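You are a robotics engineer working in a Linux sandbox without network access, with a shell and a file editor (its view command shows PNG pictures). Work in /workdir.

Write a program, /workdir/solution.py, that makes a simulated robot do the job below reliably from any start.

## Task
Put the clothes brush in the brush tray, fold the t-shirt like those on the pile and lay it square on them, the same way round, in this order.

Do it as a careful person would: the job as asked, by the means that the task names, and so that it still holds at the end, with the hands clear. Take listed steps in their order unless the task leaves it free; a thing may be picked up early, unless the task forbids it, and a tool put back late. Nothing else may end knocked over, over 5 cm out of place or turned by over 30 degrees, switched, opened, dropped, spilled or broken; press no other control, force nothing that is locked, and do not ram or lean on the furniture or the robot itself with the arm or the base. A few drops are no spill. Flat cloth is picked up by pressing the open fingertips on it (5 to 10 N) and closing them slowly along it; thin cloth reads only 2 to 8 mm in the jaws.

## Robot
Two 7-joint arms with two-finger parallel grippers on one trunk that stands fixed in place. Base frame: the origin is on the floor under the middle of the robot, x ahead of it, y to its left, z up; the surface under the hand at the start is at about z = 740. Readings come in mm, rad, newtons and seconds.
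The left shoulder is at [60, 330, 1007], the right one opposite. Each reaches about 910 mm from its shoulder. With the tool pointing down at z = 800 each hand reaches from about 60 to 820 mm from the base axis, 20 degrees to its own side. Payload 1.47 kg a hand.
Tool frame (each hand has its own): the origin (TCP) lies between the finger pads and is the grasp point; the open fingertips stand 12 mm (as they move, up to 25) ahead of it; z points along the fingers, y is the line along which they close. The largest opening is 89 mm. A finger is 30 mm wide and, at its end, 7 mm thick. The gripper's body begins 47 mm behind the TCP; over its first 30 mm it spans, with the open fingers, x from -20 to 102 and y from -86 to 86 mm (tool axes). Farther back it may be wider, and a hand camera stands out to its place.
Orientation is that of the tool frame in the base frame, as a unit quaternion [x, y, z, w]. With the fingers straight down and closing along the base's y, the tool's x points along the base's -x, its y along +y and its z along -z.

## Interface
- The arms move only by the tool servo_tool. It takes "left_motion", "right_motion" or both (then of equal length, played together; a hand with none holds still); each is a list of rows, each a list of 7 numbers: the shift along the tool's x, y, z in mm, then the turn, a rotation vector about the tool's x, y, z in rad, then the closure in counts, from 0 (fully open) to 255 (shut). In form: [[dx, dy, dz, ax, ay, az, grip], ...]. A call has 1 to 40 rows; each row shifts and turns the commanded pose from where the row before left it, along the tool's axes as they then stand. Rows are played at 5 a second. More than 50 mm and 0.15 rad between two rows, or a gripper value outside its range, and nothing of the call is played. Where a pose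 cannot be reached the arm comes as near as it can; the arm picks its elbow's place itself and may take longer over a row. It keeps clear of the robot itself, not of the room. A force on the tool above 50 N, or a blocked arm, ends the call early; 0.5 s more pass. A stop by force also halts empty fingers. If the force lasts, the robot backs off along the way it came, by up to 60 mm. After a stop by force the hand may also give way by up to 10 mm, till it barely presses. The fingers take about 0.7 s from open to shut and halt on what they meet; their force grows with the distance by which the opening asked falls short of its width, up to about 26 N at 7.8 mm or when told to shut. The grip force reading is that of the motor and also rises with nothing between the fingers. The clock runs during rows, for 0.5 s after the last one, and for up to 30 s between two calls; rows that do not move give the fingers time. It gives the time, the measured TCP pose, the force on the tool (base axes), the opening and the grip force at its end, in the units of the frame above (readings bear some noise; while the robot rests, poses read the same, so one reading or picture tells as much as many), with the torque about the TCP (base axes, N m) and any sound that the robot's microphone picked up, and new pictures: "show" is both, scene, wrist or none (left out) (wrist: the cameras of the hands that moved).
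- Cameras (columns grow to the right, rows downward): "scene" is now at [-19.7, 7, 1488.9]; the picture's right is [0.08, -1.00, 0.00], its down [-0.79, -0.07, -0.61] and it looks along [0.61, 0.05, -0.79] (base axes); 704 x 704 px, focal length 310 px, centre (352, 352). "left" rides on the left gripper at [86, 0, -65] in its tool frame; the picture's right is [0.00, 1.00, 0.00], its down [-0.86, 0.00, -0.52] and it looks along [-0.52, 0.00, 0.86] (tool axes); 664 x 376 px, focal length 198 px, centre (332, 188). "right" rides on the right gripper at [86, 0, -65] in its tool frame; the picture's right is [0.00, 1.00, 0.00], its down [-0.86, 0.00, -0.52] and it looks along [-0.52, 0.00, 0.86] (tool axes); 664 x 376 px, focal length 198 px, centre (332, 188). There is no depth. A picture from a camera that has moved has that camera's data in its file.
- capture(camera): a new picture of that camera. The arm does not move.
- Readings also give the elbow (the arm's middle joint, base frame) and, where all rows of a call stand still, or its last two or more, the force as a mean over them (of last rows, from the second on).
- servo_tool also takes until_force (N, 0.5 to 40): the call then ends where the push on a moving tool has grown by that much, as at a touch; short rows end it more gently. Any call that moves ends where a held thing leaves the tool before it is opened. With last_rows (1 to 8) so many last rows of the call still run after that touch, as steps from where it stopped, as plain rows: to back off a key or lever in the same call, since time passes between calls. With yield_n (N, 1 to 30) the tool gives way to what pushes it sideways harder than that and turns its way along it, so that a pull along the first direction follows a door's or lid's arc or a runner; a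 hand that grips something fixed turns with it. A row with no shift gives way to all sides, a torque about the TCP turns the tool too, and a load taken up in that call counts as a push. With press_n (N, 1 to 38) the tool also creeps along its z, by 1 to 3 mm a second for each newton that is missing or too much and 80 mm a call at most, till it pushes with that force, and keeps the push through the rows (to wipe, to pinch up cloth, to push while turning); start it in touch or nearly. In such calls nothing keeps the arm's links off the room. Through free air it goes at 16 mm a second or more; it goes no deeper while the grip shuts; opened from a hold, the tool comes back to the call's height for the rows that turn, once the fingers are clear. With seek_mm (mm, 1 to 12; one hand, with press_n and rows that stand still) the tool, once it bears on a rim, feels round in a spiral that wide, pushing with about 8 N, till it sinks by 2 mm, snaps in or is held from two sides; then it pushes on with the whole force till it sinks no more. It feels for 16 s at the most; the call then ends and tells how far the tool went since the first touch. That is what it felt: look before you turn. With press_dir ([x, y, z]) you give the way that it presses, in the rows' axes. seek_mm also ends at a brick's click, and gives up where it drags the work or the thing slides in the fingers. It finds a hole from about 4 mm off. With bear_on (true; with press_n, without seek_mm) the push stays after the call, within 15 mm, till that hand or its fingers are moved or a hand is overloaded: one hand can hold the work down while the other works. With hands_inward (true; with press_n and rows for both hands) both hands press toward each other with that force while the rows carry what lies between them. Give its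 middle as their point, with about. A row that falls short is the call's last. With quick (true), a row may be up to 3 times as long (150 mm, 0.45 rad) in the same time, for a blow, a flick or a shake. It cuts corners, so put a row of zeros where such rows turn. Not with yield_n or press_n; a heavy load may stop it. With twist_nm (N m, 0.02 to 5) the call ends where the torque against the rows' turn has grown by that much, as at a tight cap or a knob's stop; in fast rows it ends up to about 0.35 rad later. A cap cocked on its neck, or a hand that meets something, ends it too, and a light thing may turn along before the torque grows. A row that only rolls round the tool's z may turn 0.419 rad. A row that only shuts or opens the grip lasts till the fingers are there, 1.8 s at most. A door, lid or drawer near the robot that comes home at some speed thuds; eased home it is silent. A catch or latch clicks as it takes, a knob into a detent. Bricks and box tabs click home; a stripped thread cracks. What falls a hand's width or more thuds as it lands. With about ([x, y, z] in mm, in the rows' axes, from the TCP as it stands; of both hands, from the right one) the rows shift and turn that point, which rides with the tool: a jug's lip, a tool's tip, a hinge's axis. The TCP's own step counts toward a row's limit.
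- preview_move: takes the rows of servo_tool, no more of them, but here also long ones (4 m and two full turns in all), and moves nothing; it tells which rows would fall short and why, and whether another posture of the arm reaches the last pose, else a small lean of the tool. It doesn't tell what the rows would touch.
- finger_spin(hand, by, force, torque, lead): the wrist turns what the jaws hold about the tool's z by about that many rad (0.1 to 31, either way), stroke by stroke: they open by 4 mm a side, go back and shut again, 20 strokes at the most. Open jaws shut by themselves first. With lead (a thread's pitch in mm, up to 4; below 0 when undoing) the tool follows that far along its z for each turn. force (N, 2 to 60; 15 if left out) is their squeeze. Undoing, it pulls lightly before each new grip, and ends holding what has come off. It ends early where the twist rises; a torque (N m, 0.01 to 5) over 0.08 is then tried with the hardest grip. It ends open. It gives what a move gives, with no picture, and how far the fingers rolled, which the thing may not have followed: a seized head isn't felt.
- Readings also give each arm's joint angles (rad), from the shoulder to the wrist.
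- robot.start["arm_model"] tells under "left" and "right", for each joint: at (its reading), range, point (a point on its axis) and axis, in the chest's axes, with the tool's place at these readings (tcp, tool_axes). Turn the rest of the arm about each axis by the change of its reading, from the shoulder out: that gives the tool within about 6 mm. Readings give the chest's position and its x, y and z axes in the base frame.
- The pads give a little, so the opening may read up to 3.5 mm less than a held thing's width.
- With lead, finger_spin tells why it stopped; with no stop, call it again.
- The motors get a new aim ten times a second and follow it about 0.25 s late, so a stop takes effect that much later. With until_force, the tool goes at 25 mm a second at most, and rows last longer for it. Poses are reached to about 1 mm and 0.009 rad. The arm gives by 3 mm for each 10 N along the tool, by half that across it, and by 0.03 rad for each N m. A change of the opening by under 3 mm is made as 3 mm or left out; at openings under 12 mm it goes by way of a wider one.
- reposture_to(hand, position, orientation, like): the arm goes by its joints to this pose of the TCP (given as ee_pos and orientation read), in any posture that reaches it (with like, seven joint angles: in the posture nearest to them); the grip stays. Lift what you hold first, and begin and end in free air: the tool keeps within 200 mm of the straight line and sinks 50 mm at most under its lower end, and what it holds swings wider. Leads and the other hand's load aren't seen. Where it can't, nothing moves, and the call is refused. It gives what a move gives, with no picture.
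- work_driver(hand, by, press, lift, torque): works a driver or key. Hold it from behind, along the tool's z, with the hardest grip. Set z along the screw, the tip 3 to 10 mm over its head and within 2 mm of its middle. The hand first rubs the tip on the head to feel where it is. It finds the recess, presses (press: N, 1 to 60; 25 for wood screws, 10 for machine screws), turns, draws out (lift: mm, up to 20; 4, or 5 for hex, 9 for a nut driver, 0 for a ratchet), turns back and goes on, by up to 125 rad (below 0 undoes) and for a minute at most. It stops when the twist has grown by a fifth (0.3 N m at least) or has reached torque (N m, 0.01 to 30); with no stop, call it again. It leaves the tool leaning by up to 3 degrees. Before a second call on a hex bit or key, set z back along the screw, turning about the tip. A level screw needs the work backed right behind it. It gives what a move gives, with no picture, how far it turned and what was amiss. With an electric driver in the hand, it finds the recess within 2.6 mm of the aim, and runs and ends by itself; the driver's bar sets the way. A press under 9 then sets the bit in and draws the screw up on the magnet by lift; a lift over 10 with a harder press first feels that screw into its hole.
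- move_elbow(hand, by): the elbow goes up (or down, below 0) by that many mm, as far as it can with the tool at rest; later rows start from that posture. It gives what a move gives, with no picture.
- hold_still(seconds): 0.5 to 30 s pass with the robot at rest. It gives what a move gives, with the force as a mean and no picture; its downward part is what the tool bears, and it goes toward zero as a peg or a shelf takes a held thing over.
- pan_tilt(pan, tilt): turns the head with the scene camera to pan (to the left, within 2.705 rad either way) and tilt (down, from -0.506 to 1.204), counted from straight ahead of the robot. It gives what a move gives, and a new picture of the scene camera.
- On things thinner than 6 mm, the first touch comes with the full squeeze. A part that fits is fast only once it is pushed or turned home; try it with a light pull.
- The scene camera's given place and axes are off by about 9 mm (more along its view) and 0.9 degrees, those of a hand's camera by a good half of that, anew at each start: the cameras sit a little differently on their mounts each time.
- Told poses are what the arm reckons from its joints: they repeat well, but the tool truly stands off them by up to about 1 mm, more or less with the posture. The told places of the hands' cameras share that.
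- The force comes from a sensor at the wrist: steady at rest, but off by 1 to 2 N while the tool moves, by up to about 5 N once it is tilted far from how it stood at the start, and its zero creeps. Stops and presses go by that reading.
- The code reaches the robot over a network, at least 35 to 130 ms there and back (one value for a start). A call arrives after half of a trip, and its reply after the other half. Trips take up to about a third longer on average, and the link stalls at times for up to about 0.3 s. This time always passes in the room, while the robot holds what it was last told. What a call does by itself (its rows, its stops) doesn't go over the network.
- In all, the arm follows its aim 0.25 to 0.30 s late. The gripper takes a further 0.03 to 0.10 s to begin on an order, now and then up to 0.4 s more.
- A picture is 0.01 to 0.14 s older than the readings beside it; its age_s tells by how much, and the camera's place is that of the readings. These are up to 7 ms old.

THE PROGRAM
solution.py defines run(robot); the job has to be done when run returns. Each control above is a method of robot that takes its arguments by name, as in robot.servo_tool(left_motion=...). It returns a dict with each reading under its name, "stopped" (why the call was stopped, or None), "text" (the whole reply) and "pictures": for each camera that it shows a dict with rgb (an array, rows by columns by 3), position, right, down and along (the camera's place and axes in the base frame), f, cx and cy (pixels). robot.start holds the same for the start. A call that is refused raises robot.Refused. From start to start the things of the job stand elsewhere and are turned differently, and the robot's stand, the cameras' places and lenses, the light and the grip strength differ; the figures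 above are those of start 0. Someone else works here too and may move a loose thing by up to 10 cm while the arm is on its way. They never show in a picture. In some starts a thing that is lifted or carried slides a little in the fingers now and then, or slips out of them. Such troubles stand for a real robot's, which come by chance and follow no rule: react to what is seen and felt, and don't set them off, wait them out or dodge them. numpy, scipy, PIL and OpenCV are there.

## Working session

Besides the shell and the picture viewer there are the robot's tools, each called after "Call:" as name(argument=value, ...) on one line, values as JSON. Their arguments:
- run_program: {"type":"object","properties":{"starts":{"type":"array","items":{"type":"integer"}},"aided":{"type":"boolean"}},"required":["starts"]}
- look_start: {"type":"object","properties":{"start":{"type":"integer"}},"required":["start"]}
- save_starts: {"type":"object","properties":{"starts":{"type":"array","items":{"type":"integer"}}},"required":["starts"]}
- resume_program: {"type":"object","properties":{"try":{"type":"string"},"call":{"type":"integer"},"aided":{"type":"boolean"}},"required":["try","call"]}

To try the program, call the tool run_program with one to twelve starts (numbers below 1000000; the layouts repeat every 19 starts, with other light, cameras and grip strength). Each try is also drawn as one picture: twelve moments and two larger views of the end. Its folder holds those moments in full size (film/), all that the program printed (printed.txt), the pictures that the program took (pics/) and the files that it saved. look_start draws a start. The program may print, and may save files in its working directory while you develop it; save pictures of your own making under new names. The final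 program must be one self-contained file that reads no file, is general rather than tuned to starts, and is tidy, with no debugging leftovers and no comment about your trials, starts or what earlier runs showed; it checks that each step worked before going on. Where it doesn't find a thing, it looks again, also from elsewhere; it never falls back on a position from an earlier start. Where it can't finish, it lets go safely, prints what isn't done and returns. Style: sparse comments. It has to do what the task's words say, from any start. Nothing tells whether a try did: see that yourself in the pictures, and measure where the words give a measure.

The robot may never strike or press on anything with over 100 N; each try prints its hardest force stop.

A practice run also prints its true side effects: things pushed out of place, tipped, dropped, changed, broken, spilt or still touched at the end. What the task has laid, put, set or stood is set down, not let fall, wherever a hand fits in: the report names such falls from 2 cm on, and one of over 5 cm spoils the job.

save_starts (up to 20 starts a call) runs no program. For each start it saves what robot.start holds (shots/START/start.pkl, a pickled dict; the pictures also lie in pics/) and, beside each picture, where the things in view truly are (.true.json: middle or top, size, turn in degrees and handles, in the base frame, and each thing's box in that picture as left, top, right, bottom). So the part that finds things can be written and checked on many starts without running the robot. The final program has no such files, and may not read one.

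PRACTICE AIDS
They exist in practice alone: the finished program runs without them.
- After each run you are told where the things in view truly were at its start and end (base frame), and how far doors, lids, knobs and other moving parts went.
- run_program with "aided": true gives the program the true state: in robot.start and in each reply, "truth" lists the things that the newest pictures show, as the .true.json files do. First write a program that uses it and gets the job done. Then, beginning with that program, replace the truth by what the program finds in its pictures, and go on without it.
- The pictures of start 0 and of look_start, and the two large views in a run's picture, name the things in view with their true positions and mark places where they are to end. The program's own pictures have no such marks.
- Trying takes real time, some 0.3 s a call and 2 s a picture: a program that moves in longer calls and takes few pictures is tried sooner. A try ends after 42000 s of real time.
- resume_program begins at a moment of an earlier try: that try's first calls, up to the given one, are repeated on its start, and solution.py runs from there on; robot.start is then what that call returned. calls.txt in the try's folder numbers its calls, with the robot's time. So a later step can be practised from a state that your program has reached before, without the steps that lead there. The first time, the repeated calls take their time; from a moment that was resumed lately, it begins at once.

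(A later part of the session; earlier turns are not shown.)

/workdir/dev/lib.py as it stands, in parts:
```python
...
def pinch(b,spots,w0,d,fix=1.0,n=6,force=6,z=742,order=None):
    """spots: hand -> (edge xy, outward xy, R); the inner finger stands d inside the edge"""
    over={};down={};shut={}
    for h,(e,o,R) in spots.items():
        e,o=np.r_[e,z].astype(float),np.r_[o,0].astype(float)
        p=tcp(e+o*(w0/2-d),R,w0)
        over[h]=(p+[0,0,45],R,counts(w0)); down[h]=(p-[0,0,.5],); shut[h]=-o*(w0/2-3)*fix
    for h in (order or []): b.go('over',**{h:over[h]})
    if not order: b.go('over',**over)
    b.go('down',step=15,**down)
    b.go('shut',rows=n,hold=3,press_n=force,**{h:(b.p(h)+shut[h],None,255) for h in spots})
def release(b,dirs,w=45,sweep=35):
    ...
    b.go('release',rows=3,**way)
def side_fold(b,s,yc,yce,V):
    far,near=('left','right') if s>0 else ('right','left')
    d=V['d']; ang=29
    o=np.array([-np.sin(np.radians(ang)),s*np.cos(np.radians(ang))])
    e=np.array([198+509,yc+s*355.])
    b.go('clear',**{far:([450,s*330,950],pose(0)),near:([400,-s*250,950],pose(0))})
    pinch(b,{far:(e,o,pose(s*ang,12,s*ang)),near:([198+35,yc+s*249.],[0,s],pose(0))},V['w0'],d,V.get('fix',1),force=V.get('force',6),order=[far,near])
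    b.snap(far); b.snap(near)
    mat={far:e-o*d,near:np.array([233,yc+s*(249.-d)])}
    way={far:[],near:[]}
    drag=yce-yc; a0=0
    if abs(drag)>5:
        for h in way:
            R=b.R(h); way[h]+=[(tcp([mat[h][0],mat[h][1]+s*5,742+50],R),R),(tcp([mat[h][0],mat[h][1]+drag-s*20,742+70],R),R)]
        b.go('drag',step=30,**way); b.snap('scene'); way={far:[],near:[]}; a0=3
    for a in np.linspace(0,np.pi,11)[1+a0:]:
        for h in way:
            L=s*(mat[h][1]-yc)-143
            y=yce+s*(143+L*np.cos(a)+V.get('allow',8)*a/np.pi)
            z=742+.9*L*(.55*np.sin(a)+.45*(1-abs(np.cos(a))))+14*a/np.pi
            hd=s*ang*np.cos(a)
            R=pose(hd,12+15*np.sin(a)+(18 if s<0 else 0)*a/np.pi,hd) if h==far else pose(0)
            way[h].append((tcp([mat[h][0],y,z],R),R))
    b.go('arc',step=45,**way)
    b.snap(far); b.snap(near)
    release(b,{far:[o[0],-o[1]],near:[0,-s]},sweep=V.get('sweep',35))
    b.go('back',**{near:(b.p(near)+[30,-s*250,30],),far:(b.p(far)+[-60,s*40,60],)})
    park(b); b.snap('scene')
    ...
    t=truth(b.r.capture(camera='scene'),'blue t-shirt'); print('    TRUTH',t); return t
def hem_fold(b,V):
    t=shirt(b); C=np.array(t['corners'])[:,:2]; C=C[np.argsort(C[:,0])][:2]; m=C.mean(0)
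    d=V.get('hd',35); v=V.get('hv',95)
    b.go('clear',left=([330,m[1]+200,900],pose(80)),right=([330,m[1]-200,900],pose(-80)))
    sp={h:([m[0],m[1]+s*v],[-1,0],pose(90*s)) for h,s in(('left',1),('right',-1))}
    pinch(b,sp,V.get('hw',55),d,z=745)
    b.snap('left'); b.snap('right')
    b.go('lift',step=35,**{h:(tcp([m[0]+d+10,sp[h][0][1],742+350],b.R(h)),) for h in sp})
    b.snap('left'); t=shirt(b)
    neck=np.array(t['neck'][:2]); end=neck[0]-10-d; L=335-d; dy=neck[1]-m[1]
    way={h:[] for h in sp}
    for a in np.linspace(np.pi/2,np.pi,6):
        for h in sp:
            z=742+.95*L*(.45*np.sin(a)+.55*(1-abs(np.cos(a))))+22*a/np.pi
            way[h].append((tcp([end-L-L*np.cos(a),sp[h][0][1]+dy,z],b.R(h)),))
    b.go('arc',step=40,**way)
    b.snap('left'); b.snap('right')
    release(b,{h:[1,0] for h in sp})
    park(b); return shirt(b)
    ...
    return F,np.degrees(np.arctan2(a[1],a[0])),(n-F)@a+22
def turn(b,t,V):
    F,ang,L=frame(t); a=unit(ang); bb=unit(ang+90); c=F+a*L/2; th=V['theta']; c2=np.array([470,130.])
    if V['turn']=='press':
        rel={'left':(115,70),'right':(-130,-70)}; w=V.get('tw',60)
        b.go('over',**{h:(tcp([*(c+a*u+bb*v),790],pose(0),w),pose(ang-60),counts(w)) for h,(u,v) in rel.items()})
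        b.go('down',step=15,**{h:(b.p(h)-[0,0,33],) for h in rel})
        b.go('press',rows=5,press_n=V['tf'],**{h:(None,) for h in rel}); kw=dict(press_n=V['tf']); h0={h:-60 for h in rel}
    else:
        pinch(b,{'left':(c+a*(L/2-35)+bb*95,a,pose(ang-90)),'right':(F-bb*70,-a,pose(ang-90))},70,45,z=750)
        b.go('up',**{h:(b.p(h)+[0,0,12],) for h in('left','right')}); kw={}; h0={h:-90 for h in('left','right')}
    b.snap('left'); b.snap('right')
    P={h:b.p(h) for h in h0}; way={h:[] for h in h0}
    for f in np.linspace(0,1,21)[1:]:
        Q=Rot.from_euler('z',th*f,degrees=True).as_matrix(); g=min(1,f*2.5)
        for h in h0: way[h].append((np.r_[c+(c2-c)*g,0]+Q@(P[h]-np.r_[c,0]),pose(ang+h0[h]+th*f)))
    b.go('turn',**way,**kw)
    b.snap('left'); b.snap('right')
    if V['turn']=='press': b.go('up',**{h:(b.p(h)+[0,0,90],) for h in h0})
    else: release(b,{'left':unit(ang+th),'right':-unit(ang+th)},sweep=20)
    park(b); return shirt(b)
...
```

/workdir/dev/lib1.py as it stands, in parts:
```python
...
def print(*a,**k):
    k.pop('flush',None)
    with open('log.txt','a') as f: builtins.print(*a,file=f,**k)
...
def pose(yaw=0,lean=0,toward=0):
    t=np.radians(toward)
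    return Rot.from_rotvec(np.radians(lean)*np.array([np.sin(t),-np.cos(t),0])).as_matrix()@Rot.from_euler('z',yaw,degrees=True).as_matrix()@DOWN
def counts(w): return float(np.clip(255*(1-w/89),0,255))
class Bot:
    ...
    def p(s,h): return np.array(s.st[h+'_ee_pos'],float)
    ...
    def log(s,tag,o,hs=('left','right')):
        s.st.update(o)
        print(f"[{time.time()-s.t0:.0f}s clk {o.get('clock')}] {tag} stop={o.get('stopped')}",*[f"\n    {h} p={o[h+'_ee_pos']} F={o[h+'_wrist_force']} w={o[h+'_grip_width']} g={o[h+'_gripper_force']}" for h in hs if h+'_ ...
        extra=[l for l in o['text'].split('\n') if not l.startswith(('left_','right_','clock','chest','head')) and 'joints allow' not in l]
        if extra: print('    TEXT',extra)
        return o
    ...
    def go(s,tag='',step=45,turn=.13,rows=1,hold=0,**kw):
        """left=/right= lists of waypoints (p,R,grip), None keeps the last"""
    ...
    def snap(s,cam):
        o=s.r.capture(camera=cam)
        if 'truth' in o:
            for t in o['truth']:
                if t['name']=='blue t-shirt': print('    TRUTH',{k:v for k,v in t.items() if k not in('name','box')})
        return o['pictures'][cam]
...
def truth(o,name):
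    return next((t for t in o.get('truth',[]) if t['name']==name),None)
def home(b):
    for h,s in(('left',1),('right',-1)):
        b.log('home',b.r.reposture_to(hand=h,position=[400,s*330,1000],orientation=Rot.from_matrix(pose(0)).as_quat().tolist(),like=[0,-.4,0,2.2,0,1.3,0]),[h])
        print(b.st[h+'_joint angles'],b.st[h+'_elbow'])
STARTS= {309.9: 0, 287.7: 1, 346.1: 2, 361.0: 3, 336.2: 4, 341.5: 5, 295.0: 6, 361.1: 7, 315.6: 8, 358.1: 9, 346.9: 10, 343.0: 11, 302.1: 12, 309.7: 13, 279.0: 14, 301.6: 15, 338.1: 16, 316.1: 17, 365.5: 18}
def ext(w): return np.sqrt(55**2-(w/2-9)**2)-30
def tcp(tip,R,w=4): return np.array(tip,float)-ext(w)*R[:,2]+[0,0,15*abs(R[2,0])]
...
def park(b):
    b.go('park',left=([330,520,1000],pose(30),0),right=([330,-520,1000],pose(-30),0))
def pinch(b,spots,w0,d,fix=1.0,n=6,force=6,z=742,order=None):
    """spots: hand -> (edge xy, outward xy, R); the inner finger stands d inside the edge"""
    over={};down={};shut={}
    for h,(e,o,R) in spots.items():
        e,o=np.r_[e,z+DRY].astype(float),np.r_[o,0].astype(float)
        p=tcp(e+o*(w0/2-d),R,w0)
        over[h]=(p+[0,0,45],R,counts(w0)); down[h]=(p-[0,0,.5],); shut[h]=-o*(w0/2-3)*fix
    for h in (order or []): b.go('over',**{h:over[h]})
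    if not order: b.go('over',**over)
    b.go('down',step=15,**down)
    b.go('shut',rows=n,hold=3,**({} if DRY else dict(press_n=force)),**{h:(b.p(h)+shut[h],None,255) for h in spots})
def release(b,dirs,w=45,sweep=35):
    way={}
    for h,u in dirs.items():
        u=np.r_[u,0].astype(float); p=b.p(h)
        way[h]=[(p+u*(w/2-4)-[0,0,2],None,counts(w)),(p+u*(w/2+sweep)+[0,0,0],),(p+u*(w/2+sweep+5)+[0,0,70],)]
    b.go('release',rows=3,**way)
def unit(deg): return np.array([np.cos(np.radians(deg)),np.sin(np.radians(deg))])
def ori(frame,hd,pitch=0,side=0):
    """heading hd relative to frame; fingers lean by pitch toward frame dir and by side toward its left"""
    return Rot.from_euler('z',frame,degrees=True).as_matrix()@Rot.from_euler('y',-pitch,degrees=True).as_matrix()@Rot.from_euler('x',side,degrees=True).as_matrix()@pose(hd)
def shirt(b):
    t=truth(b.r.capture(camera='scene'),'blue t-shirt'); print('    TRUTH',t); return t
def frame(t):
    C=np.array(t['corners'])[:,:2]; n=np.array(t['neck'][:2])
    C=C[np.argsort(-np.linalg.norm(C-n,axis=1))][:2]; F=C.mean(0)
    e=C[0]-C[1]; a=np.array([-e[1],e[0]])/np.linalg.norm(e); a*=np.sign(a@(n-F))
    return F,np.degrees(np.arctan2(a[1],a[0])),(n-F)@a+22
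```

```bash
cd /workdir; cat > dev/lib2.py <<'E'
DRY=0
def lean_for(h,p,free=690,per=4.,most=30):
    d=np.array(p[:2],float)-[60,330*SIDE[h]]
    return float(np.clip((np.linalg.norm(d)-free)/per,0,most)),np.degrees(np.arctan2(d[1],d[0]))
SIDE={'left':1,'right':-1}
def wrap(a,mid=0,span=360): return (a-mid+span/2)%span-span/2+mid
def see(b,*cams):
    for c in cams: o=b.r.capture(camera=c)
    return o
def look(b,**at):
    """hand -> (camera xy, camera z, heading, lean)"""
    way={}
    for h,(xy,z,hd,ln) in at.items():
        R=pose(hd,ln,hd); way[h]=(np.r_[xy,z]-R@[86,0,-65],R)
    return b.go('look',show='wrist',**way)
def survey(b):
    home(b)
    look(b,left=((620,300),1150,0,15),right=((620,-250),1150,0,15))
    o=look(b,left=((480,430),1150,80,10),right=((420,-400),1150,-80,10))
    park(b); return see(b,'scene')
def pick_brush(b,h,base):
    t=truth(see(b,'scene'),'clothes brush') or b.brush
    c=np.array(t['centre'][:2]); hd=wrap(t['yaw'],lean_for(h,c)[1]*.6+15*SIDE[h],180)
    o=b.go('hover',show='wrist',**{h:([*c,900],pose(hd),0)})
    o=b.go('hover',show='wrist',**{h:([*c,825],pose(hd),0)})
    t=truth(o,'clothes brush'); print('    BRUSH',t)
    c=np.array(t['centre'][:2]); hd=wrap(t['yaw'],hd,180)
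    b.go('down',step=20,**{h:[([*c,815],pose(hd),counts(75)),([*c,base+10+25],)]})
    b.go('grip',**{h:(None,None,255)})
    o=b.go('up',show='wrist',**{h:(b.p(h)+[0,0,120],)}); print('    BRUSH',truth(o,'clothes brush'))
def put_brush(b,h,c,R,base):
    o=b.go('over',show='wrist',**{h:([*c,base+35+50],R)}); print('    BRUSH',truth(o,'clothes brush'))
    b.go('down',step=20,**{h:([*c,base+35+8],R)})
    b.go('touch',step=4,until_force=3,**{h:([*c,base+35-8],R)})
    b.go('open',**{h:(None,None,counts(70))})
    o=b.go('up',show='wrist',**{h:([*c,900],R)}); print('    BRUSH',truth(o,'clothes brush'),truth(o,'brush tray'))
    b.brush=truth(o,'clothes brush')
def brush_step(b,tray):
    pick_brush(b,'left',740)
    b.go('carry',left=([450,30,880],pose(0))); put_brush(b,'left',[450,30],pose(0),742)
    b.go('park',left=([330,520,1000],pose(30),0),right=([400,-200,980],pose(0),0))
    pick_brush(b,'right',742)
    c=np.array(tray['top'][:2]); hd=wrap(tray['yaw'],-90,180); ln,to=lean_for('right',c,705)
    o=b.go('carry',show='wrist',right=([*c,900],pose(hd,ln,to))); t=truth(o,'brush tray'); print('    TRAY',t,ln)
    c=np.array(t['top'][:2]); put_brush(b,'right',c,pose(wrap(t['yaw'],-90,180),ln,to),744)
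def side_fold2(b,s,yc,yce,V):
    far,near=('left','right') if s>0 else ('right','left')
    d=32; ang=29
    o=np.array([-np.sin(np.radians(ang)),s*np.cos(np.radians(ang))])
    e=np.array([198+509,yc+s*355.])
    b.go('clear',**{far:([450,s*330,950],pose(0)),near:([400,-s*250,950],pose(0))})
    pinch(b,{far:(e,o,pose(s*ang,12,s*ang)),near:([198+35,yc+s*249.],[0,s],pose(0))},60,d,order=[far,near])
    mat={far:e-o*d,near:np.array([233,yc+s*(249.-d)])}
    way={far:[],near:[]}
    drag=yce-yc; a0=0
    if abs(drag)>5:
        for h in way:
            R=b.R(h); way[h]+=[(tcp([mat[h][0],mat[h][1]+s*5,742+50],R),R),(tcp([mat[h][0],mat[h][1]+drag-s*20,742+70],R),R)]
        b.go('drag',step=30,**way); b.snap('scene'); way={far:[],near:[]}; a0=3
    v0,v1=V.get('line',(140,155)); th=(v1-v0)/680
    for a in np.linspace(0,np.pi,11)[1+a0:]:
        for h in way:
            v=v0+th*(mat[h][0]-198); L=s*(mat[h][1]-yc)-v
            y=yce+s*(v+L*np.cos(a))
            z=742+.9*(L+7)*(.55*np.sin(a)+.45*(1-abs(np.cos(a))))+14*a/np.pi
            hd=s*ang*np.cos(a)
            R=pose(hd,12+15*np.sin(a)+(18 if s<0 else 0)*a/np.pi,hd) if h==far else pose(0)
            way[h].append((tcp([mat[h][0]+th*L*(1-np.cos(a)),y,z+(V.get('fz',0)*(1+(s>0))/2*a/np.pi if h==far else 0)],R),R))
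    b.go('arc',step=45,**way)
    sw=V.get('sweep',35); w=45; way={}
    for h,u,k in((far,[o[0],-o[1],0],sw),(near,[0,-s,0],35)):
        u=np.array(u); p=b.p(h)
        way[h]=[(p+u*(w/2-4)-[0,0,2],None,counts(w)),(p+u*(w/2+k),),(p+u*(w/2+k+5)+[0,0,70],)]
    b.go('release',rows=3,**way)
    b.go('back',**{near:(b.p(near)+[30,-s*250,30],),far:(b.p(far)+[-60,s*40,60],)})
    park(b)
def hem_fold2(b,V):
    t=shirt(b); C=np.array(t['corners'])[:,:2]; C=C[np.argsort(C[:,0])][:2]; m=C.mean(0); half=abs(C[0,1]-C[1,1])/2
    if DRY: m=np.array([192,30.]); half=133
    d=V.get('hd',32); v=half-V.get('hin',20); short=V.get('short',45)
    b.go('clear',show='wrist',left=([330,m[1]+200,950],pose(80)),right=([330,m[1]-200,950],pose(-80)))
    sp={h:([m[0],m[1]+s*v],[-1,0],pose(90*s)) for h,s in SIDE.items()}
    pinch(b,sp,55,d,z=745); spread=V.get('spread',0); way={h:[] for h in sp}
    if V['hem']=='drag':
        b.go('lift',step=35,**{h:(tcp([m[0]+d+10,sp[h][0][1]+SIDE[h]*spread,742+V.get('H',330)],b.R(h)),) for h in sp})
        b.snap('left'); t=shirt(b)
        neck=np.array(t['neck'][:2]) if not DRY else np.array([680,30.]); end=neck[0]-short-d; L=335-d-(short-10)/2; dy=neck[1]-m[1]
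        for a in np.linspace(np.pi/2,np.pi,6):
            for h in sp:
                z=742+.95*L*(.45*np.sin(a)+.55*(1-abs(np.cos(a))))+22*a/np.pi
                way[h].append((tcp([end-L-L*np.cos(a),sp[h][0][1]+dy+SIDE[h]*spread,z],b.R(h)),))
    else:
        neck=np.array(t['neck'][:2]) if not DRY else np.array([870,30.]); end=neck[0]-short-d; L=(end-m[0]-d)/2; dy=neck[1]-m[1]; k=V.get('round',.45)
        for a in np.linspace(0,np.pi,13)[1:]:
            for h in sp:
                z=742+V.get('hs',.95)*L*(k*np.sin(a)+(1-k)*(1-abs(np.cos(a))))+22*a/np.pi; f=(1-np.cos(a))/2
                R=ori(0,90*SIDE[h],18*f**2)
                way[h].append((tcp([end-L-L*np.cos(a),sp[h][0][1]+dy*f+SIDE[h]*spread*min(1,a),z],R),R))
    b.go('arc',step=40,**way)
    release(b,{h:[1,0] for h in sp},sweep=V.get('hsweep',35))
    park(b); return shirt(b)
def turn2(b,t,V):
    F,ang,L=frame(t)
    if DRY: F,ang,L=np.array([345 if V['hem']=='drag' else 530,30.]),0,365
    a=unit(ang); bb=unit(ang+90); c=F+a*L/2; th=V['theta']-ang; c2=np.array([440,80.])
    k=V.get('tk',45); rel={'left':(75,k),'right':(-135,-k)}; w=60
    P={h:c+a*u+bb*v for h,(u,v) in rel.items()}
    def at(h,f,z):
        q=c+(c2-c)*min(1,f*2.5)+Rot.from_euler('z',th*f,degrees=True).as_matrix()[:2,:2]@(P[h]-c)
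        ln,to=lean_for(h,q); hd=ang-70+th*f; return q,hd
    ln,to=lean_for('left',P['left'],700)
    def R_(h,f): return pose(ang+(-90 if h=='left' else -70)+th*f,ln*max(0,1-f*3) if h=='left' else 0,0)
    def p_(h,f,z):
        R=R_(h,f); return np.r_[at(h,f,z)[0],z+abs(R[2,1])*w/2+15*abs(R[2,0])]-ext(w)*R[:,2]
    b.go('over',**{h:(p_(h,0,810+DRY),R_(h,0),counts(w)) for h in rel})
    b.go('down',step=18,**{h:(p_(h,0,750+DRY),) for h in rel})
    kw={} if DRY else dict(press_n=V.get('tf',4))
    b.go('press',rows=3,**kw,**{h:(None,) for h in rel})
    dz={h:b.p(h)[2]-p_(h,0,0)[2] for h in rel}
    b.go('turn',**kw,**{h:[(p_(h,f,dz[h]),R_(h,f)) for f in np.linspace(0,1,24)[1:]] for h in rel})
    b.go('up',**{h:(b.p(h)+[0,0,90],) for h in rel})
    park(b); return shirt(b)
def grasp(tip,R): return np.array(tip,float)+[0,0,10]-15*R[:,2]
def transfer2(b,t,pile,V):
    F,ang,L=frame(t)
    if DRY: ang=V['theta']; L=365; F=np.array([440,80])-unit(ang)*L/2
    n=wrap(ang+180); v=V.get('fv',115); d=V['fd']; w0=V['fw']; fix=V.get('fix',1)
    look(b,right=(F-unit(n)*110,1150,n,15))
    b.go('pre',left=([*(F+unit(n+90)*(v+70)),900],ori(n,-80)),right=([*(F-unit(n+90)*(v+50)),900],ori(n,-80)))
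    pinch(b,{h:(F+unit(n+90)*v*s,unit(n),ori(n,-90)) for h,s in SIDE.items()},w0,d,fix=fix,z=748,force=V.get('ff',7))
    see(b,'left','right')
    G=np.mean([b.p(h)[:2] for h in SIDE],0); dd=d if fix==1 else (F-G)@unit(n)+12
    H=L-dd+V.get('extra',25); top=779; v+=V.get('fspread',0)
    def at(G,z,n,pl,sl,pr): 
        R={'left':ori(n,-90,pl,-sl),'right':ori(n,-90,pr,0)}
        return {h:(grasp([*(G+unit(n+90)*v*s),z+DRY],R[h]),R[h]) for h,s in SIDE.items()}
    pl=np.array(pile['centre'][:2]); pa=pile['yaw']+90
    E=pl-unit(pa)*(186-dd+V.get('extra',25)*0); over=V.get('over',0)
    G1=G-unit(n)*(H*.5); zh=top+H+10
    W=[at(G-unit(n)*H*.25,742+H*.45,n,0,0,0),at(G1,742+H*.9,n,0,0,0),at(G1,zh,n,0,0,0)]
    b.go('lift',step=35,show='wrist',**{h:[w[h] for w in W] for h in SIDE}); shirt(b)
    G2=pl+unit(pa)*(186-15+over)
    W=[at(G1+(G2-G1)*f,zh,n+(pa-n)*min(1,f*1.25),30*f,30*f*f,10*f) for f in np.linspace(0,1,17)[1:]]
    b.go('carry',hold=3,show='wrist',**{h:[w[h] for w in W] for h in SIDE}); shirt(b)
    W=[at(E+(G2-E)*f,top+14+(zh-top-14)*(f**1.15),pa,30*f-10*(1-f),30*f,10*f-20*(1-f)) for f in np.linspace(1,0,15)[1:]]
    b.go('lay',show='wrist',**{h:[w[h] for w in W] for h in SIDE}); shirt(b)
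    release(b,{h:-unit(pa) for h in SIDE},sweep=V.get('fsweep',30))
    b.go('away',left=(b.p('left')+[120,150,100],),right=(b.p('right')+[120,0,100],))
    b.go('away',left=([400,330,1000],pose(0)),right=([420,-400,1000],pose(-60)))
    b.log('home',b.r.reposture_to(hand='right',position=[400,-330,1000],orientation=Rot.from_matrix(pose(-60)).as_quat().tolist(),like=[0,-.4,0,2.2,0,1.3,1]),['right'])
    b.go('open',right=(None,None,0))
    look(b,right=(pl-[0,20],1180,-90,15))
    look(b,right=(pl+[330,0],900,0,-35))
    b.go('away',right=([450,-100,1050],pose(0)))
    return shirt(b)
E
python - <<'E'
s=open('/workdir/dev/lib.py').read()
s=s.replace("e,o=np.r_[e,z].astype(float)","e,o=np.r_[e,z+DRY].astype(float)")
s=s.replace("b.go('shut',rows=n,hold=3,press_n=force,","b.go('shut',rows=n,hold=3,**({} if DRY else dict(press_n=force)),")
s=s[:s.index('def side_fold')]+s[s.index('def unit'):s.index('def hem_fold')]+s[s.index('def frame'):s.index('def turn')]
open('/workdir/dev/lib1.py','w').write(s)
E
cat > dev/e6.py <<'E'
DRY=45
VAR={0:dict(hem='drag',theta=150),4:dict(hem='flat',theta=150),3:dict(hem='drag',theta=150),14:dict(hem='flat',theta=165,tk=25),
     7:dict(hem='drag',theta=180,tk=0),2:dict(hem='flat',theta=150),1:dict(hem='drag',theta=165,tk=25),18:dict(hem='drag',theta=140),
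     5:dict(hem='drag',theta=150),6:dict(hem='drag',theta=150),9:dict(hem='drag',theta=150),12:dict(hem='drag',theta=150)}
def run(robot):
    S=STARTS[round(robot.start['pictures']['scene']['f'],1)]; V=dict(VAR[S],fd=40,fw=65); print(S,V,time.time())
    b=Bot(robot); o=survey(b); b.brush=truth(o,'clothes brush')
    pile=max((t for t in robot.start['truth'] if t['name'].startswith('folded')),key=lambda t:t['centre'][2])
    brush_step(b,truth(o,'brush tray') or truth(robot.start,'brush tray')); park(b)
    t=hem_fold2(b,V)
    t=turn2(b,t,V)
    transfer2(b,t,pile,V)
E
sed -i 's/z=742+.95\*L/z=DRY+742+.95*L/; s/z=742+V.get(.hs.,.95)/z=DRY+742+V.get("hs",.95)/' dev/lib2.py
cat dev/lib1.py dev/lib2.py dev/e6.py > solution.py; python -c "import ast;ast.parse(open('solution.py').read())"; grep -n DRY solution.py | wc -l
```

```text
15
```

Call:
run_program(starts=[0,4,3,14,7,2,1,18,5,6,9,12], aided=true)

```text
start 0: the program ran to its end; ended at 137 s after 73 calls; force stops 0; side effects: none; picture: runs/008_start0/film.png
truly, at the start (base frame, mm): clothes brush middle [340.0, 405.0, 756.0], turned -20.0 degrees; brush tray top [703.0, -500.0, 744.0], turned -79.0 degrees; blue t-shirt middle [565.0, 70.0, 742.0], its own corners (two of the hem, then the upper outer ends) [[198.0, -179.0, 742.0], [198.0, 319.0, 742.0], [748.0, 432.0, 741.0], [747.0, -292.0, 741.0]], the middle of its top edge [878.0, 70.0, 742.0], 100% lying open; folded blue t-shirt middle [391.0, -422.0, 769.0], turned -89.0 degrees; folded blue t-shirt middle [397.0, -418.0, 749.0], turned -91.0 degrees
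truly, at the end (base frame, mm): clothes brush middle [703.0, -499.0, 760.0], turned -79.0 degrees; brush tray top [703.0, -500.0, 744.0], turned -79.0 degrees; blue t-shirt middle [565.0, 70.0, 742.0], its own corners (two of the hem, then the upper outer ends) [[198.0, -179.0, 742.0], [198.0, 319.0, 742.0], [748.0, 432.0, 741.0], [747.0, -292.0, 741.0]], the middle of its top edge [878.0, 70.0, 742.0], 100% lying open; brush tray middle [703.0, -500.0, 752.0], turned -79.0 degrees; folded blue t-shirt middle [391.0, -422.0, 769.0], turned -89.0 degrees; folded blue t-shirt middle [397.0, -418.0, 749.0], turned -91.0 degrees

start 4: the program crashed; ended at 45 s after 26 calls; force stops 0; side effects: lab brush is still touched; picture: runs/008_start4/film.png
truly, at the start (base frame, mm): clothes brush middle [405.0, 485.0, 756.0], turned 151.0 degrees; brush tray top [740.0, -472.0, 744.0], turned -86.0 degrees; blue t-shirt middle [565.0, 70.0, 742.0], its own corners (two of the hem, then the upper outer ends) [[198.0, -179.0, 742.0], [198.0, 319.0, 742.0], [748.0, 432.0, 741.0], [747.0, -292.0, 741.0]], the middle of its top edge [878.0, 70.0, 742.0], 100% lying open; folded blue t-shirt middle [389.0, -421.0, 769.0], turned -90.0 degrees; folded blue t-shirt middle [394.0, -418.0, 749.0], turned -93.0 degrees
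truly, at the end (base frame, mm): clothes brush middle [740.0, -473.0, 882.0], turned 94.0 degrees; brush tray top [740.0, -472.0, 744.0], turned -86.0 degrees; blue t-shirt middle [565.0, 70.0, 742.0], its own corners (two of the hem, then the upper outer ends) [[198.0, -179.0, 742.0], [198.0, 319.0, 742.0], [748.0, 432.0, 741.0], [747.0, -292.0, 741.0]], the middle of its top edge [878.0, 70.0, 742.0], 100% lying open; brush tray middle [740.0, -472.0, 752.0], turned -86.0 degrees; folded blue t-shirt middle [389.0, -421.0, 769.0], turned -90.0 degrees; folded blue t-shirt middle [394.0, -418.0, 749.0], turned -93.0 degrees
Traceback (most recent call last):
  File "solution.py", line 282, in run
    brush_step(b,truth(o,'brush tray') or truth(robot.start,'brush tray')); park(b)
    ~~~~~~~~~~^^^^^^^^^^^^^^^^^^^^^^^^^^^^^^^^^^^^^^^^^^^^^^^^^^^^^^^^^^^^
  File "solution.py", line 163, in brush_step
    c=np.array(t['top'][:2]); put_brush(b,'right',c,pose(wrap(t['yaw'],-90,180),ln,to),744)
               ~^^^^^^^
KeyError: 'top'

start 3: the program crashed; ended at 48 s after 26 calls; force stops 0; side effects: lab brush is still touched; picture: runs/008_start3/film.png
truly, at the start (base frame, mm): clothes brush middle [351.0, 616.0, 756.0], turned 147.0 degrees; brush tray top [742.0, -282.0, 744.0], turned -53.0 degrees; blue t-shirt middle [565.0, 220.0, 742.0], its own corners (two of the hem, then the upper outer ends) [[198.0, -29.0, 742.0], [198.0, 469.0, 742.0], [748.0, 582.0, 741.0], [747.0, -142.0, 741.0]], the middle of its top edge [878.0, 220.0, 742.0], 100% lying open; folded blue t-shirt middle [391.0, -272.0, 769.0], turned -89.0 degrees; folded blue t-shirt middle [397.0, -268.0, 749.0], turned -91.0 degrees
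truly, at the end (base frame, mm): clothes brush middle [743.0, -280.0, 885.0], turned 127.0 degrees; brush tray top [742.0, -282.0, 744.0], turned -53.0 degrees; blue t-shirt middle [565.0, 220.0, 742.0], its own corners (two of the hem, then the upper outer ends) [[198.0, -29.0, 742.0], [198.0, 469.0, 742.0], [748.0, 582.0, 741.0], [748.0, -142.0, 741.0]], the middle of its top edge [878.0, 220.0, 742.0], 100% lying open; brush tray middle [742.0, -282.0, 752.0], turned -53.0 degrees; folded blue t-shirt middle [391.0, -272.0, 769.0], turned -89.0 degrees; folded blue t-shirt middle [397.0, -268.0, 749.0], turned -91.0 degrees
Traceback (most recent call last):
  File "solution.py", line 282, in run
    brush_step(b,truth(o,'brush tray') or truth(robot.start,'brush tray')); park(b)
    ~~~~~~~~~~^^^^^^^^^^^^^^^^^^^^^^^^^^^^^^^^^^^^^^^^^^^^^^^^^^^^^^^^^^^^
  File "solution.py", line 163, in brush_step
    c=np.array(t['top'][:2]); put_brush(b,'right',c,pose(wrap(t['yaw'],-90,180),ln,to),744)
               ~^^^^^^^
KeyError: 'top'

start 14: the program crashed; ended at 46 s after 26 calls; force stops 0; side effects: lab brush is still touched; picture: runs/008_start14/film.png
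truly, at the start (base frame, mm): clothes brush middle [353.0, 587.0, 756.0], turned 2.0 degrees; brush tray top [742.0, -323.0, 744.0], turned -114.0 degrees; blue t-shirt middle [565.0, 220.0, 742.0], its own corners (two of the hem, then the upper outer ends) [[198.0, -29.0, 742.0], [198.0, 469.0, 742.0], [748.0, 582.0, 741.0], [747.0, -142.0, 741.0]], the middle of its top edge [878.0, 220.0, 742.0], 100% lying open; folded blue t-shirt middle [388.0, -267.0, 769.0], turned -89.0 degrees; folded blue t-shirt middle [393.0, -264.0, 749.0], turned -92.0 degrees
truly, at the end (base frame, mm): clothes brush middle [740.0, -324.0, 883.0], turned -114.0 degrees; brush tray top [742.0, -323.0, 744.0], turned -114.0 degrees; blue t-shirt middle [565.0, 220.0, 742.0], its own corners (two of the hem, then the upper outer ends) [[198.0, -29.0, 742.0], [198.0, 469.0, 742.0], [748.0, 582.0, 741.0], [747.0, -142.0, 741.0]], the middle of its top edge [878.0, 220.0, 742.0], 100% lying open; brush tray middle [742.0, -323.0, 752.0], turned -114.0 degrees; folded blue t-shirt middle [388.0, -267.0, 769.0], turned -89.0 degrees; folded blue t-shirt middle [393.0, -264.0, 749.0], turned -92.0 degrees
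Traceback (most recent call last):
  File "solution.py", line 282, in run
    brush_step(b,truth(o,'brush tray') or truth(robot.start,'brush tray')); park(b)
    ~~~~~~~~~~^^^^^^^^^^^^^^^^^^^^^^^^^^^^^^^^^^^^^^^^^^^^^^^^^^^^^^^^^^^^
  File "solution.py", line 163, in brush_step
    c=np.array(t['top'][:2]); put_brush(b,'right',c,pose(wrap(t['yaw'],-90,180),ln,to),744)
               ~^^^^^^^
KeyError: 'top'

start 7: the program crashed; ended at 46 s after 26 calls; force stops 0; side effects: lab brush is still touched; picture: runs/008_start7/film.png
truly, at the start (base frame, mm): clothes brush middle [429.0, 494.0, 756.0], turned 49.0 degrees; brush tray top [687.0, -448.0, 744.0], turned -90.0 degrees; blue t-shirt middle [565.0, 70.0, 742.0], its own corners (two of the hem, then the upper outer ends) [[198.0, -179.0, 742.0], [198.0, 319.0, 742.0], [748.0, 432.0, 741.0], [747.0, -292.0, 741.0]], the middle of its top edge [878.0, 70.0, 742.0], 100% lying open; folded blue t-shirt middle [391.0, -422.0, 769.0], turned -89.0 degrees; folded blue t-shirt middle [397.0, -418.0, 749.0], turned -91.0 degrees
truly, at the end (base frame, mm): clothes brush middle [688.0, -449.0, 885.0], turned -90.0 degrees; brush tray top [687.0, -448.0, 744.0], turned -90.0 degrees; blue t-shirt middle [565.0, 70.0, 742.0], its own corners (two of the hem, then the upper outer ends) [[198.0, -179.0, 742.0], [198.0, 319.0, 742.0], [748.0, 432.0, 741.0], [748.0, -292.0, 741.0]], the middle of its top edge [878.0, 70.0, 742.0], 100% lying open; brush tray middle [687.0, -448.0, 752.0], turned -90.0 degrees; folded blue t-shirt middle [391.0, -422.0, 769.0], turned -89.0 degrees; folded blue t-shirt middle [397.0, -418.0, 749.0], turned -91.0 degrees
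Traceback (most recent call last):
  File "solution.py", line 282, in run
    brush_step(b,truth(o,'brush tray') or truth(robot.start,'brush tray')); park(b)
    ~~~~~~~~~~^^^^^^^^^^^^^^^^^^^^^^^^^^^^^^^^^^^^^^^^^^^^^^^^^^^^^^^^^^^^
  File "solution.py", line 163, in brush_step
    c=np.array(t['top'][:2]); put_brush(b,'right',c,pose(wrap(t['yaw'],-90,180),ln,to),744)
               ~^^^^^^^
KeyError: 'top'

start 2: the program ran to its end; ended at 150 s after 70 calls; force stops 0; side effects: clothes brush was let fall 4 cm into its place; picture: runs/008_start2/film.png
truly, at the start (base frame, mm): clothes brush middle [437.0, 474.0, 756.0], turned 0.0 degrees; brush tray top [742.0, -330.0, 744.0], turned -100.0 degrees; blue t-shirt middle [565.0, 170.0, 742.0], its own corners (two of the hem, then the upper outer ends) [[198.0, -79.0, 742.0], [198.0, 419.0, 742.0], [748.0, 532.0, 741.0], [747.0, -192.0, 741.0]], the middle of its top edge [878.0, 170.0, 742.0], 100% lying open; folded blue t-shirt middle [393.0, -332.0, 769.0], turned -87.0 degrees; folded blue t-shirt middle [397.0, -325.0, 749.0], turned -90.0 degrees
truly, at the end (base frame, mm): clothes brush middle [459.0, 44.0, 760.0], turned 3.0 degrees; brush tray top [742.0, -330.0, 744.0], turned -100.0 degrees; blue t-shirt middle [565.0, 170.0, 742.0], its own corners (two of the hem, then the upper outer ends) [[198.0, -79.0, 742.0], [198.0, 419.0, 742.0], [748.0, 532.0, 741.0], [747.0, -192.0, 741.0]], the middle of its top edge [878.0, 170.0, 742.0], 100% lying open; folded blue t-shirt middle [393.0, -332.0, 769.0], turned -87.0 degrees; folded blue t-shirt middle [397.0, -325.0, 749.0], turned -90.0 degrees

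start 1: the program crashed; ended at 48 s after 26 calls; force stops 0; side effects: lab brush is still touched; picture: runs/008_start1/film.png
truly, at the start (base frame, mm): clothes brush middle [485.0, 525.0, 756.0], turned 12.0 degrees; brush tray top [700.0, -373.0, 744.0], turned -84.0 degrees; blue t-shirt middle [565.0, 120.0, 742.0], its own corners (two of the hem, then the upper outer ends) [[198.0, -129.0, 742.0], [198.0, 369.0, 742.0], [748.0, 482.0, 741.0], [747.0, -242.0, 741.0]], the middle of its top edge [878.0, 120.0, 742.0], 100% lying open; folded blue t-shirt middle [390.0, -369.0, 769.0], turned -89.0 degrees; folded blue t-shirt middle [396.0, -365.0, 749.0], turned -92.0 degrees; brush tray middle [700.0, -373.0, 752.0], turned -84.0 degrees
truly, at the end (base frame, mm): clothes brush middle [700.0, -373.0, 876.0], turned -84.0 degrees; brush tray top [700.0, -373.0, 744.0], turned -84.0 degrees; blue t-shirt middle [565.0, 120.0, 742.0], its own corners (two of the hem, then the upper outer ends) [[198.0, -129.0, 742.0], [198.0, 369.0, 742.0], [748.0, 482.0, 741.0], [747.0, -242.0, 741.0]], the middle of its top edge [878.0, 120.0, 742.0], 100% lying open; brush tray middle [700.0, -373.0, 752.0], turned -84.0 degrees; folded blue t-shirt middle [390.0, -369.0, 769.0], turned -89.0 degrees; folded blue t-shirt middle [396.0, -365.0, 749.0], turned -92.0 degrees
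Traceback (most recent call last):
  File "solution.py", line 282, in run
    brush_step(b,truth(o,'brush tray') or truth(robot.start,'brush tray')); park(b)
    ~~~~~~~~~~^^^^^^^^^^^^^^^^^^^^^^^^^^^^^^^^^^^^^^^^^^^^^^^^^^^^^^^^^^^^
  File "solution.py", line 163, in brush_step
    c=np.array(t['top'][:2]); put_brush(b,'right',c,pose(wrap(t['yaw'],-90,180),ln,to),744)
               ~^^^^^^^
KeyError: 'top'

start 18: the program crashed; ended at 48 s after 26 calls; force stops 0; side effects: lab brush is still touched; picture: runs/008_start18/film.png
truly, at the start (base frame, mm): clothes brush middle [453.0, 628.0, 756.0], turned -3.0 degrees; brush tray top [717.0, -444.0, 744.0], turned -107.0 degrees; blue t-shirt middle [565.0, 120.0, 742.0], its own corners (two of the hem, then the upper outer ends) [[198.0, -129.0, 742.0], [198.0, 369.0, 742.0], [748.0, 482.0, 741.0], [747.0, -242.0, 741.0]], the middle of its top edge [878.0, 120.0, 742.0], 100% lying open; folded blue t-shirt middle [394.0, -387.0, 769.0], turned -88.0 degrees; folded blue t-shirt middle [398.0, -382.0, 749.0], turned -90.0 degrees
truly, at the end (base frame, mm): clothes brush middle [716.0, -445.0, 883.0], turned -107.0 degrees; brush tray top [717.0, -444.0, 744.0], turned -107.0 degrees; blue t-shirt middle [565.0, 120.0, 742.0], its own corners (two of the hem, then the upper outer ends) [[198.0, -129.0, 742.0], [198.0, 369.0, 742.0], [748.0, 482.0, 741.0], [747.0, -242.0, 741.0]], the middle of its top edge [878.0, 120.0, 742.0], 100% lying open; brush tray middle [717.0, -444.0, 752.0], turned -107.0 degrees; folded blue t-shirt middle [394.0, -387.0, 769.0], turned -88.0 degrees; folded blue t-shirt middle [398.0, -382.0, 749.0], turned -90.0 degrees
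Traceback (most recent call last):
  File "solution.py", line 282, in run
    brush_step(b,truth(o,'brush tray') or truth(robot.start,'brush tray')); park(b)
    ~~~~~~~~~~^^^^^^^^^^^^^^^^^^^^^^^^^^^^^^^^^^^^^^^^^^^^^^^^^^^^^^^^^^^^
  File "solution.py", line 163, in brush_step
    c=np.array(t['top'][:2]); put_brush(b,'right',c,pose(wrap(t['yaw'],-90,180),ln,to),744)
               ~^^^^^^^
KeyError: 'top'

start 5: the program crashed; ended at 46 s after 26 calls; force stops 0; side effects: lab brush is still touched; picture: runs/008_start5/film.png
truly, at the start (base frame, mm): clothes brush middle [514.0, 483.0, 756.0], turned 21.0 degrees; brush tray top [689.0, -371.0, 744.0], turned -80.0 degrees; blue t-shirt middle [565.0, 170.0, 742.0], its own corners (two of the hem, then the upper outer ends) [[198.0, -79.0, 742.0], [198.0, 419.0, 742.0], [748.0, 532.0, 741.0], [747.0, -192.0, 741.0]], the middle of its top edge [878.0, 170.0, 742.0], 100% lying open; folded blue t-shirt middle [390.0, -340.0, 769.0], turned -89.0 degrees; folded blue t-shirt middle [395.0, -336.0, 749.0], turned -92.0 degrees
truly, at the end (base frame, mm): clothes brush middle [691.0, -371.0, 884.0], turned -80.0 degrees; brush tray top [689.0, -371.0, 744.0], turned -80.0 degrees; blue t-shirt middle [565.0, 170.0, 742.0], its own corners (two of the hem, then the upper outer ends) [[198.0, -79.0, 742.0], [198.0, 419.0, 742.0], [748.0, 532.0, 741.0], [748.0, -192.0, 741.0]], the middle of its top edge [878.0, 170.0, 742.0], 100% lying open; brush tray middle [689.0, -371.0, 752.0], turned -80.0 degrees; folded blue t-shirt middle [390.0, -340.0, 769.0], turned -89.0 degrees; folded blue t-shirt middle [395.0, -336.0, 749.0], turned -92.0 degrees
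Traceback (most recent call last):
  File "solution.py", line 282, in run
    brush_step(b,truth(o,'brush tray') or truth(robot.start,'brush tray')); park(b)
    ~~~~~~~~~~^^^^^^^^^^^^^^^^^^^^^^^^^^^^^^^^^^^^^^^^^^^^^^^^^^^^^^^^^^^^
  File "solution.py", line 163, in brush_step
    c=np.array(t['top'][:2]); put_brush(b,'right',c,pose(wrap(t['yaw'],-90,180),ln,to),744)
               ~^^^^^^^
KeyError: 'top'

start 6: the program crashed; ended at 47 s after 26 calls; force stops 0; side effects: lab brush is still touched; picture: runs/008_start6/film.png
truly, at the start (base frame, mm): clothes brush middle [326.0, 409.0, 756.0], turned 1.0 degrees; brush tray top [760.0, -391.0, 744.0], turned -64.0 degrees; blue t-shirt middle [565.0, 120.0, 742.0], its own corners (two of the hem, then the upper outer ends) [[198.0, -129.0, 742.0], [198.0, 369.0, 742.0], [748.0, 482.0, 741.0], [747.0, -242.0, 741.0]], the middle of its top edge [878.0, 120.0, 742.0], 100% lying open; folded blue t-shirt middle [391.0, -375.0, 769.0], turned -89.0 degrees; folded blue t-shirt middle [397.0, -370.0, 749.0], turned -91.0 degrees
truly, at the end (base frame, mm): clothes brush middle [761.0, -390.0, 882.0], turned -64.0 degrees; brush tray top [760.0, -391.0, 744.0], turned -64.0 degrees; blue t-shirt middle [565.0, 120.0, 742.0], its own corners (two of the hem, then the upper outer ends) [[198.0, -129.0, 742.0], [198.0, 369.0, 742.0], [748.0, 482.0, 741.0], [747.0, -242.0, 741.0]], the middle of its top edge [878.0, 120.0, 742.0], 100% lying open; brush tray middle [760.0, -391.0, 752.0], turned -64.0 degrees; folded blue t-shirt middle [391.0, -375.0, 769.0], turned -89.0 degrees; folded blue t-shirt middle [397.0, -370.0, 749.0], turned -91.0 degrees
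Traceback (most recent call last):
  File "solution.py", line 282, in run
    brush_step(b,truth(o,'brush tray') or truth(robot.start,'brush tray')); park(b)
    ~~~~~~~~~~^^^^^^^^^^^^^^^^^^^^^^^^^^^^^^^^^^^^^^^^^^^^^^^^^^^^^^^^^^^^
  File "solution.py", line 163, in brush_step
    c=np.array(t['top'][:2]); put_brush(b,'right',c,pose(wrap(t['yaw'],-90,180),ln,to),744)
               ~^^^^^^^
KeyError: 'top'

start 9: the program crashed; ended at 46 s after 26 calls; force stops 0; side effects: lab brush is still touched; picture: runs/008_start9/film.png
truly, at the start (base frame, mm): clothes brush middle [416.0, 485.0, 756.0], turned 19.0 degrees; brush tray top [732.0, -372.0, 744.0], turned -111.0 degrees; blue t-shirt middle [565.0, 170.0, 742.0], its own corners (two of the hem, then the upper outer ends) [[198.0, -79.0, 742.0], [198.0, 419.0, 742.0], [748.0, 532.0, 741.0], [747.0, -192.0, 741.0]], the middle of its top edge [878.0, 170.0, 742.0], 100% lying open; folded blue t-shirt middle [391.0, -322.0, 769.0], turned -89.0 degrees; folded blue t-shirt middle [397.0, -318.0, 749.0], turned -91.0 degrees
truly, at the end (base frame, mm): clothes brush middle [733.0, -371.0, 881.0], turned -111.0 degrees; brush tray top [732.0, -372.0, 744.0], turned -111.0 degrees; blue t-shirt middle [565.0, 170.0, 742.0], its own corners (two of the hem, then the upper outer ends) [[198.0, -79.0, 742.0], [198.0, 419.0, 742.0], [748.0, 532.0, 741.0], [747.0, -192.0, 741.0]], the middle of its top edge [878.0, 170.0, 742.0], 100% lying open; brush tray middle [732.0, -372.0, 752.0], turned -111.0 degrees; folded blue t-shirt middle [391.0, -322.0, 769.0], turned -89.0 degrees; folded blue t-shirt middle [397.0, -318.0, 749.0], turned -91.0 degrees
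Traceback (most recent call last):
  File "solution.py", line 282, in run
    brush_step(b,truth(o,'brush tray') or truth(robot.start,'brush tray')); park(b)
    ~~~~~~~~~~^^^^^^^^^^^^^^^^^^^^^^^^^^^^^^^^^^^^^^^^^^^^^^^^^^^^^^^^^^^^
  File "solution.py", line 163, in brush_step
    c=np.array(t['top'][:2]); put_brush(b,'right',c,pose(wrap(t['yaw'],-90,180),ln,to),744)
               ~^^^^^^^
KeyError: 'top'

start 12: the program crashed; ended at 48 s after 26 calls; force stops 0; side effects: lab brush is still touched; picture: runs/008_start12/film.png
truly, at the start (base frame, mm): clothes brush middle [476.0, 476.0, 756.0], turned -1.0 degrees; brush tray top [757.0, -384.0, 744.0], turned -75.0 degrees; blue t-shirt middle [565.0, 170.0, 742.0], its own corners (two of the hem, then the upper outer ends) [[198.0, -79.0, 742.0], [198.0, 419.0, 742.0], [748.0, 532.0, 741.0], [747.0, -192.0, 741.0]], the middle of its top edge [878.0, 170.0, 742.0], 100% lying open; folded blue t-shirt middle [391.0, -322.0, 769.0], turned -89.0 degrees; folded blue t-shirt middle [397.0, -318.0, 749.0], turned -91.0 degrees
truly, at the end (base frame, mm): clothes brush middle [759.0, -382.0, 886.0], turned -75.0 degrees; brush tray top [757.0, -384.0, 744.0], turned -75.0 degrees; blue t-shirt middle [565.0, 170.0, 742.0], its own corners (two of the hem, then the upper outer ends) [[198.0, -79.0, 742.0], [198.0, 419.0, 742.0], [748.0, 532.0, 741.0], [747.0, -192.0, 741.0]], the middle of its top edge [878.0, 170.0, 742.0], 100% lying open; brush tray middle [757.0, -384.0, 752.0], turned -75.0 degrees; folded blue t-shirt middle [391.0, -322.0, 769.0], turned -89.0 degrees; folded blue t-shirt middle [397.0, -318.0, 749.0], turned -91.0 degrees
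Traceback (most recent call last):
  File "solution.py", line 282, in run
    brush_step(b,truth(o,'brush tray') or truth(robot.start,'brush tray')); park(b)
    ~~~~~~~~~~^^^^^^^^^^^^^^^^^^^^^^^^^^^^^^^^^^^^^^^^^^^^^^^^^^^^^^^^^^^^
  File "solution.py", line 163, in brush_step
    c=np.array(t['top'][:2]); put_brush(b,'right',c,pose(wrap(t['yaw'],-90,180),ln,to),744)
               ~^^^^^^^
KeyError: 'top'
```

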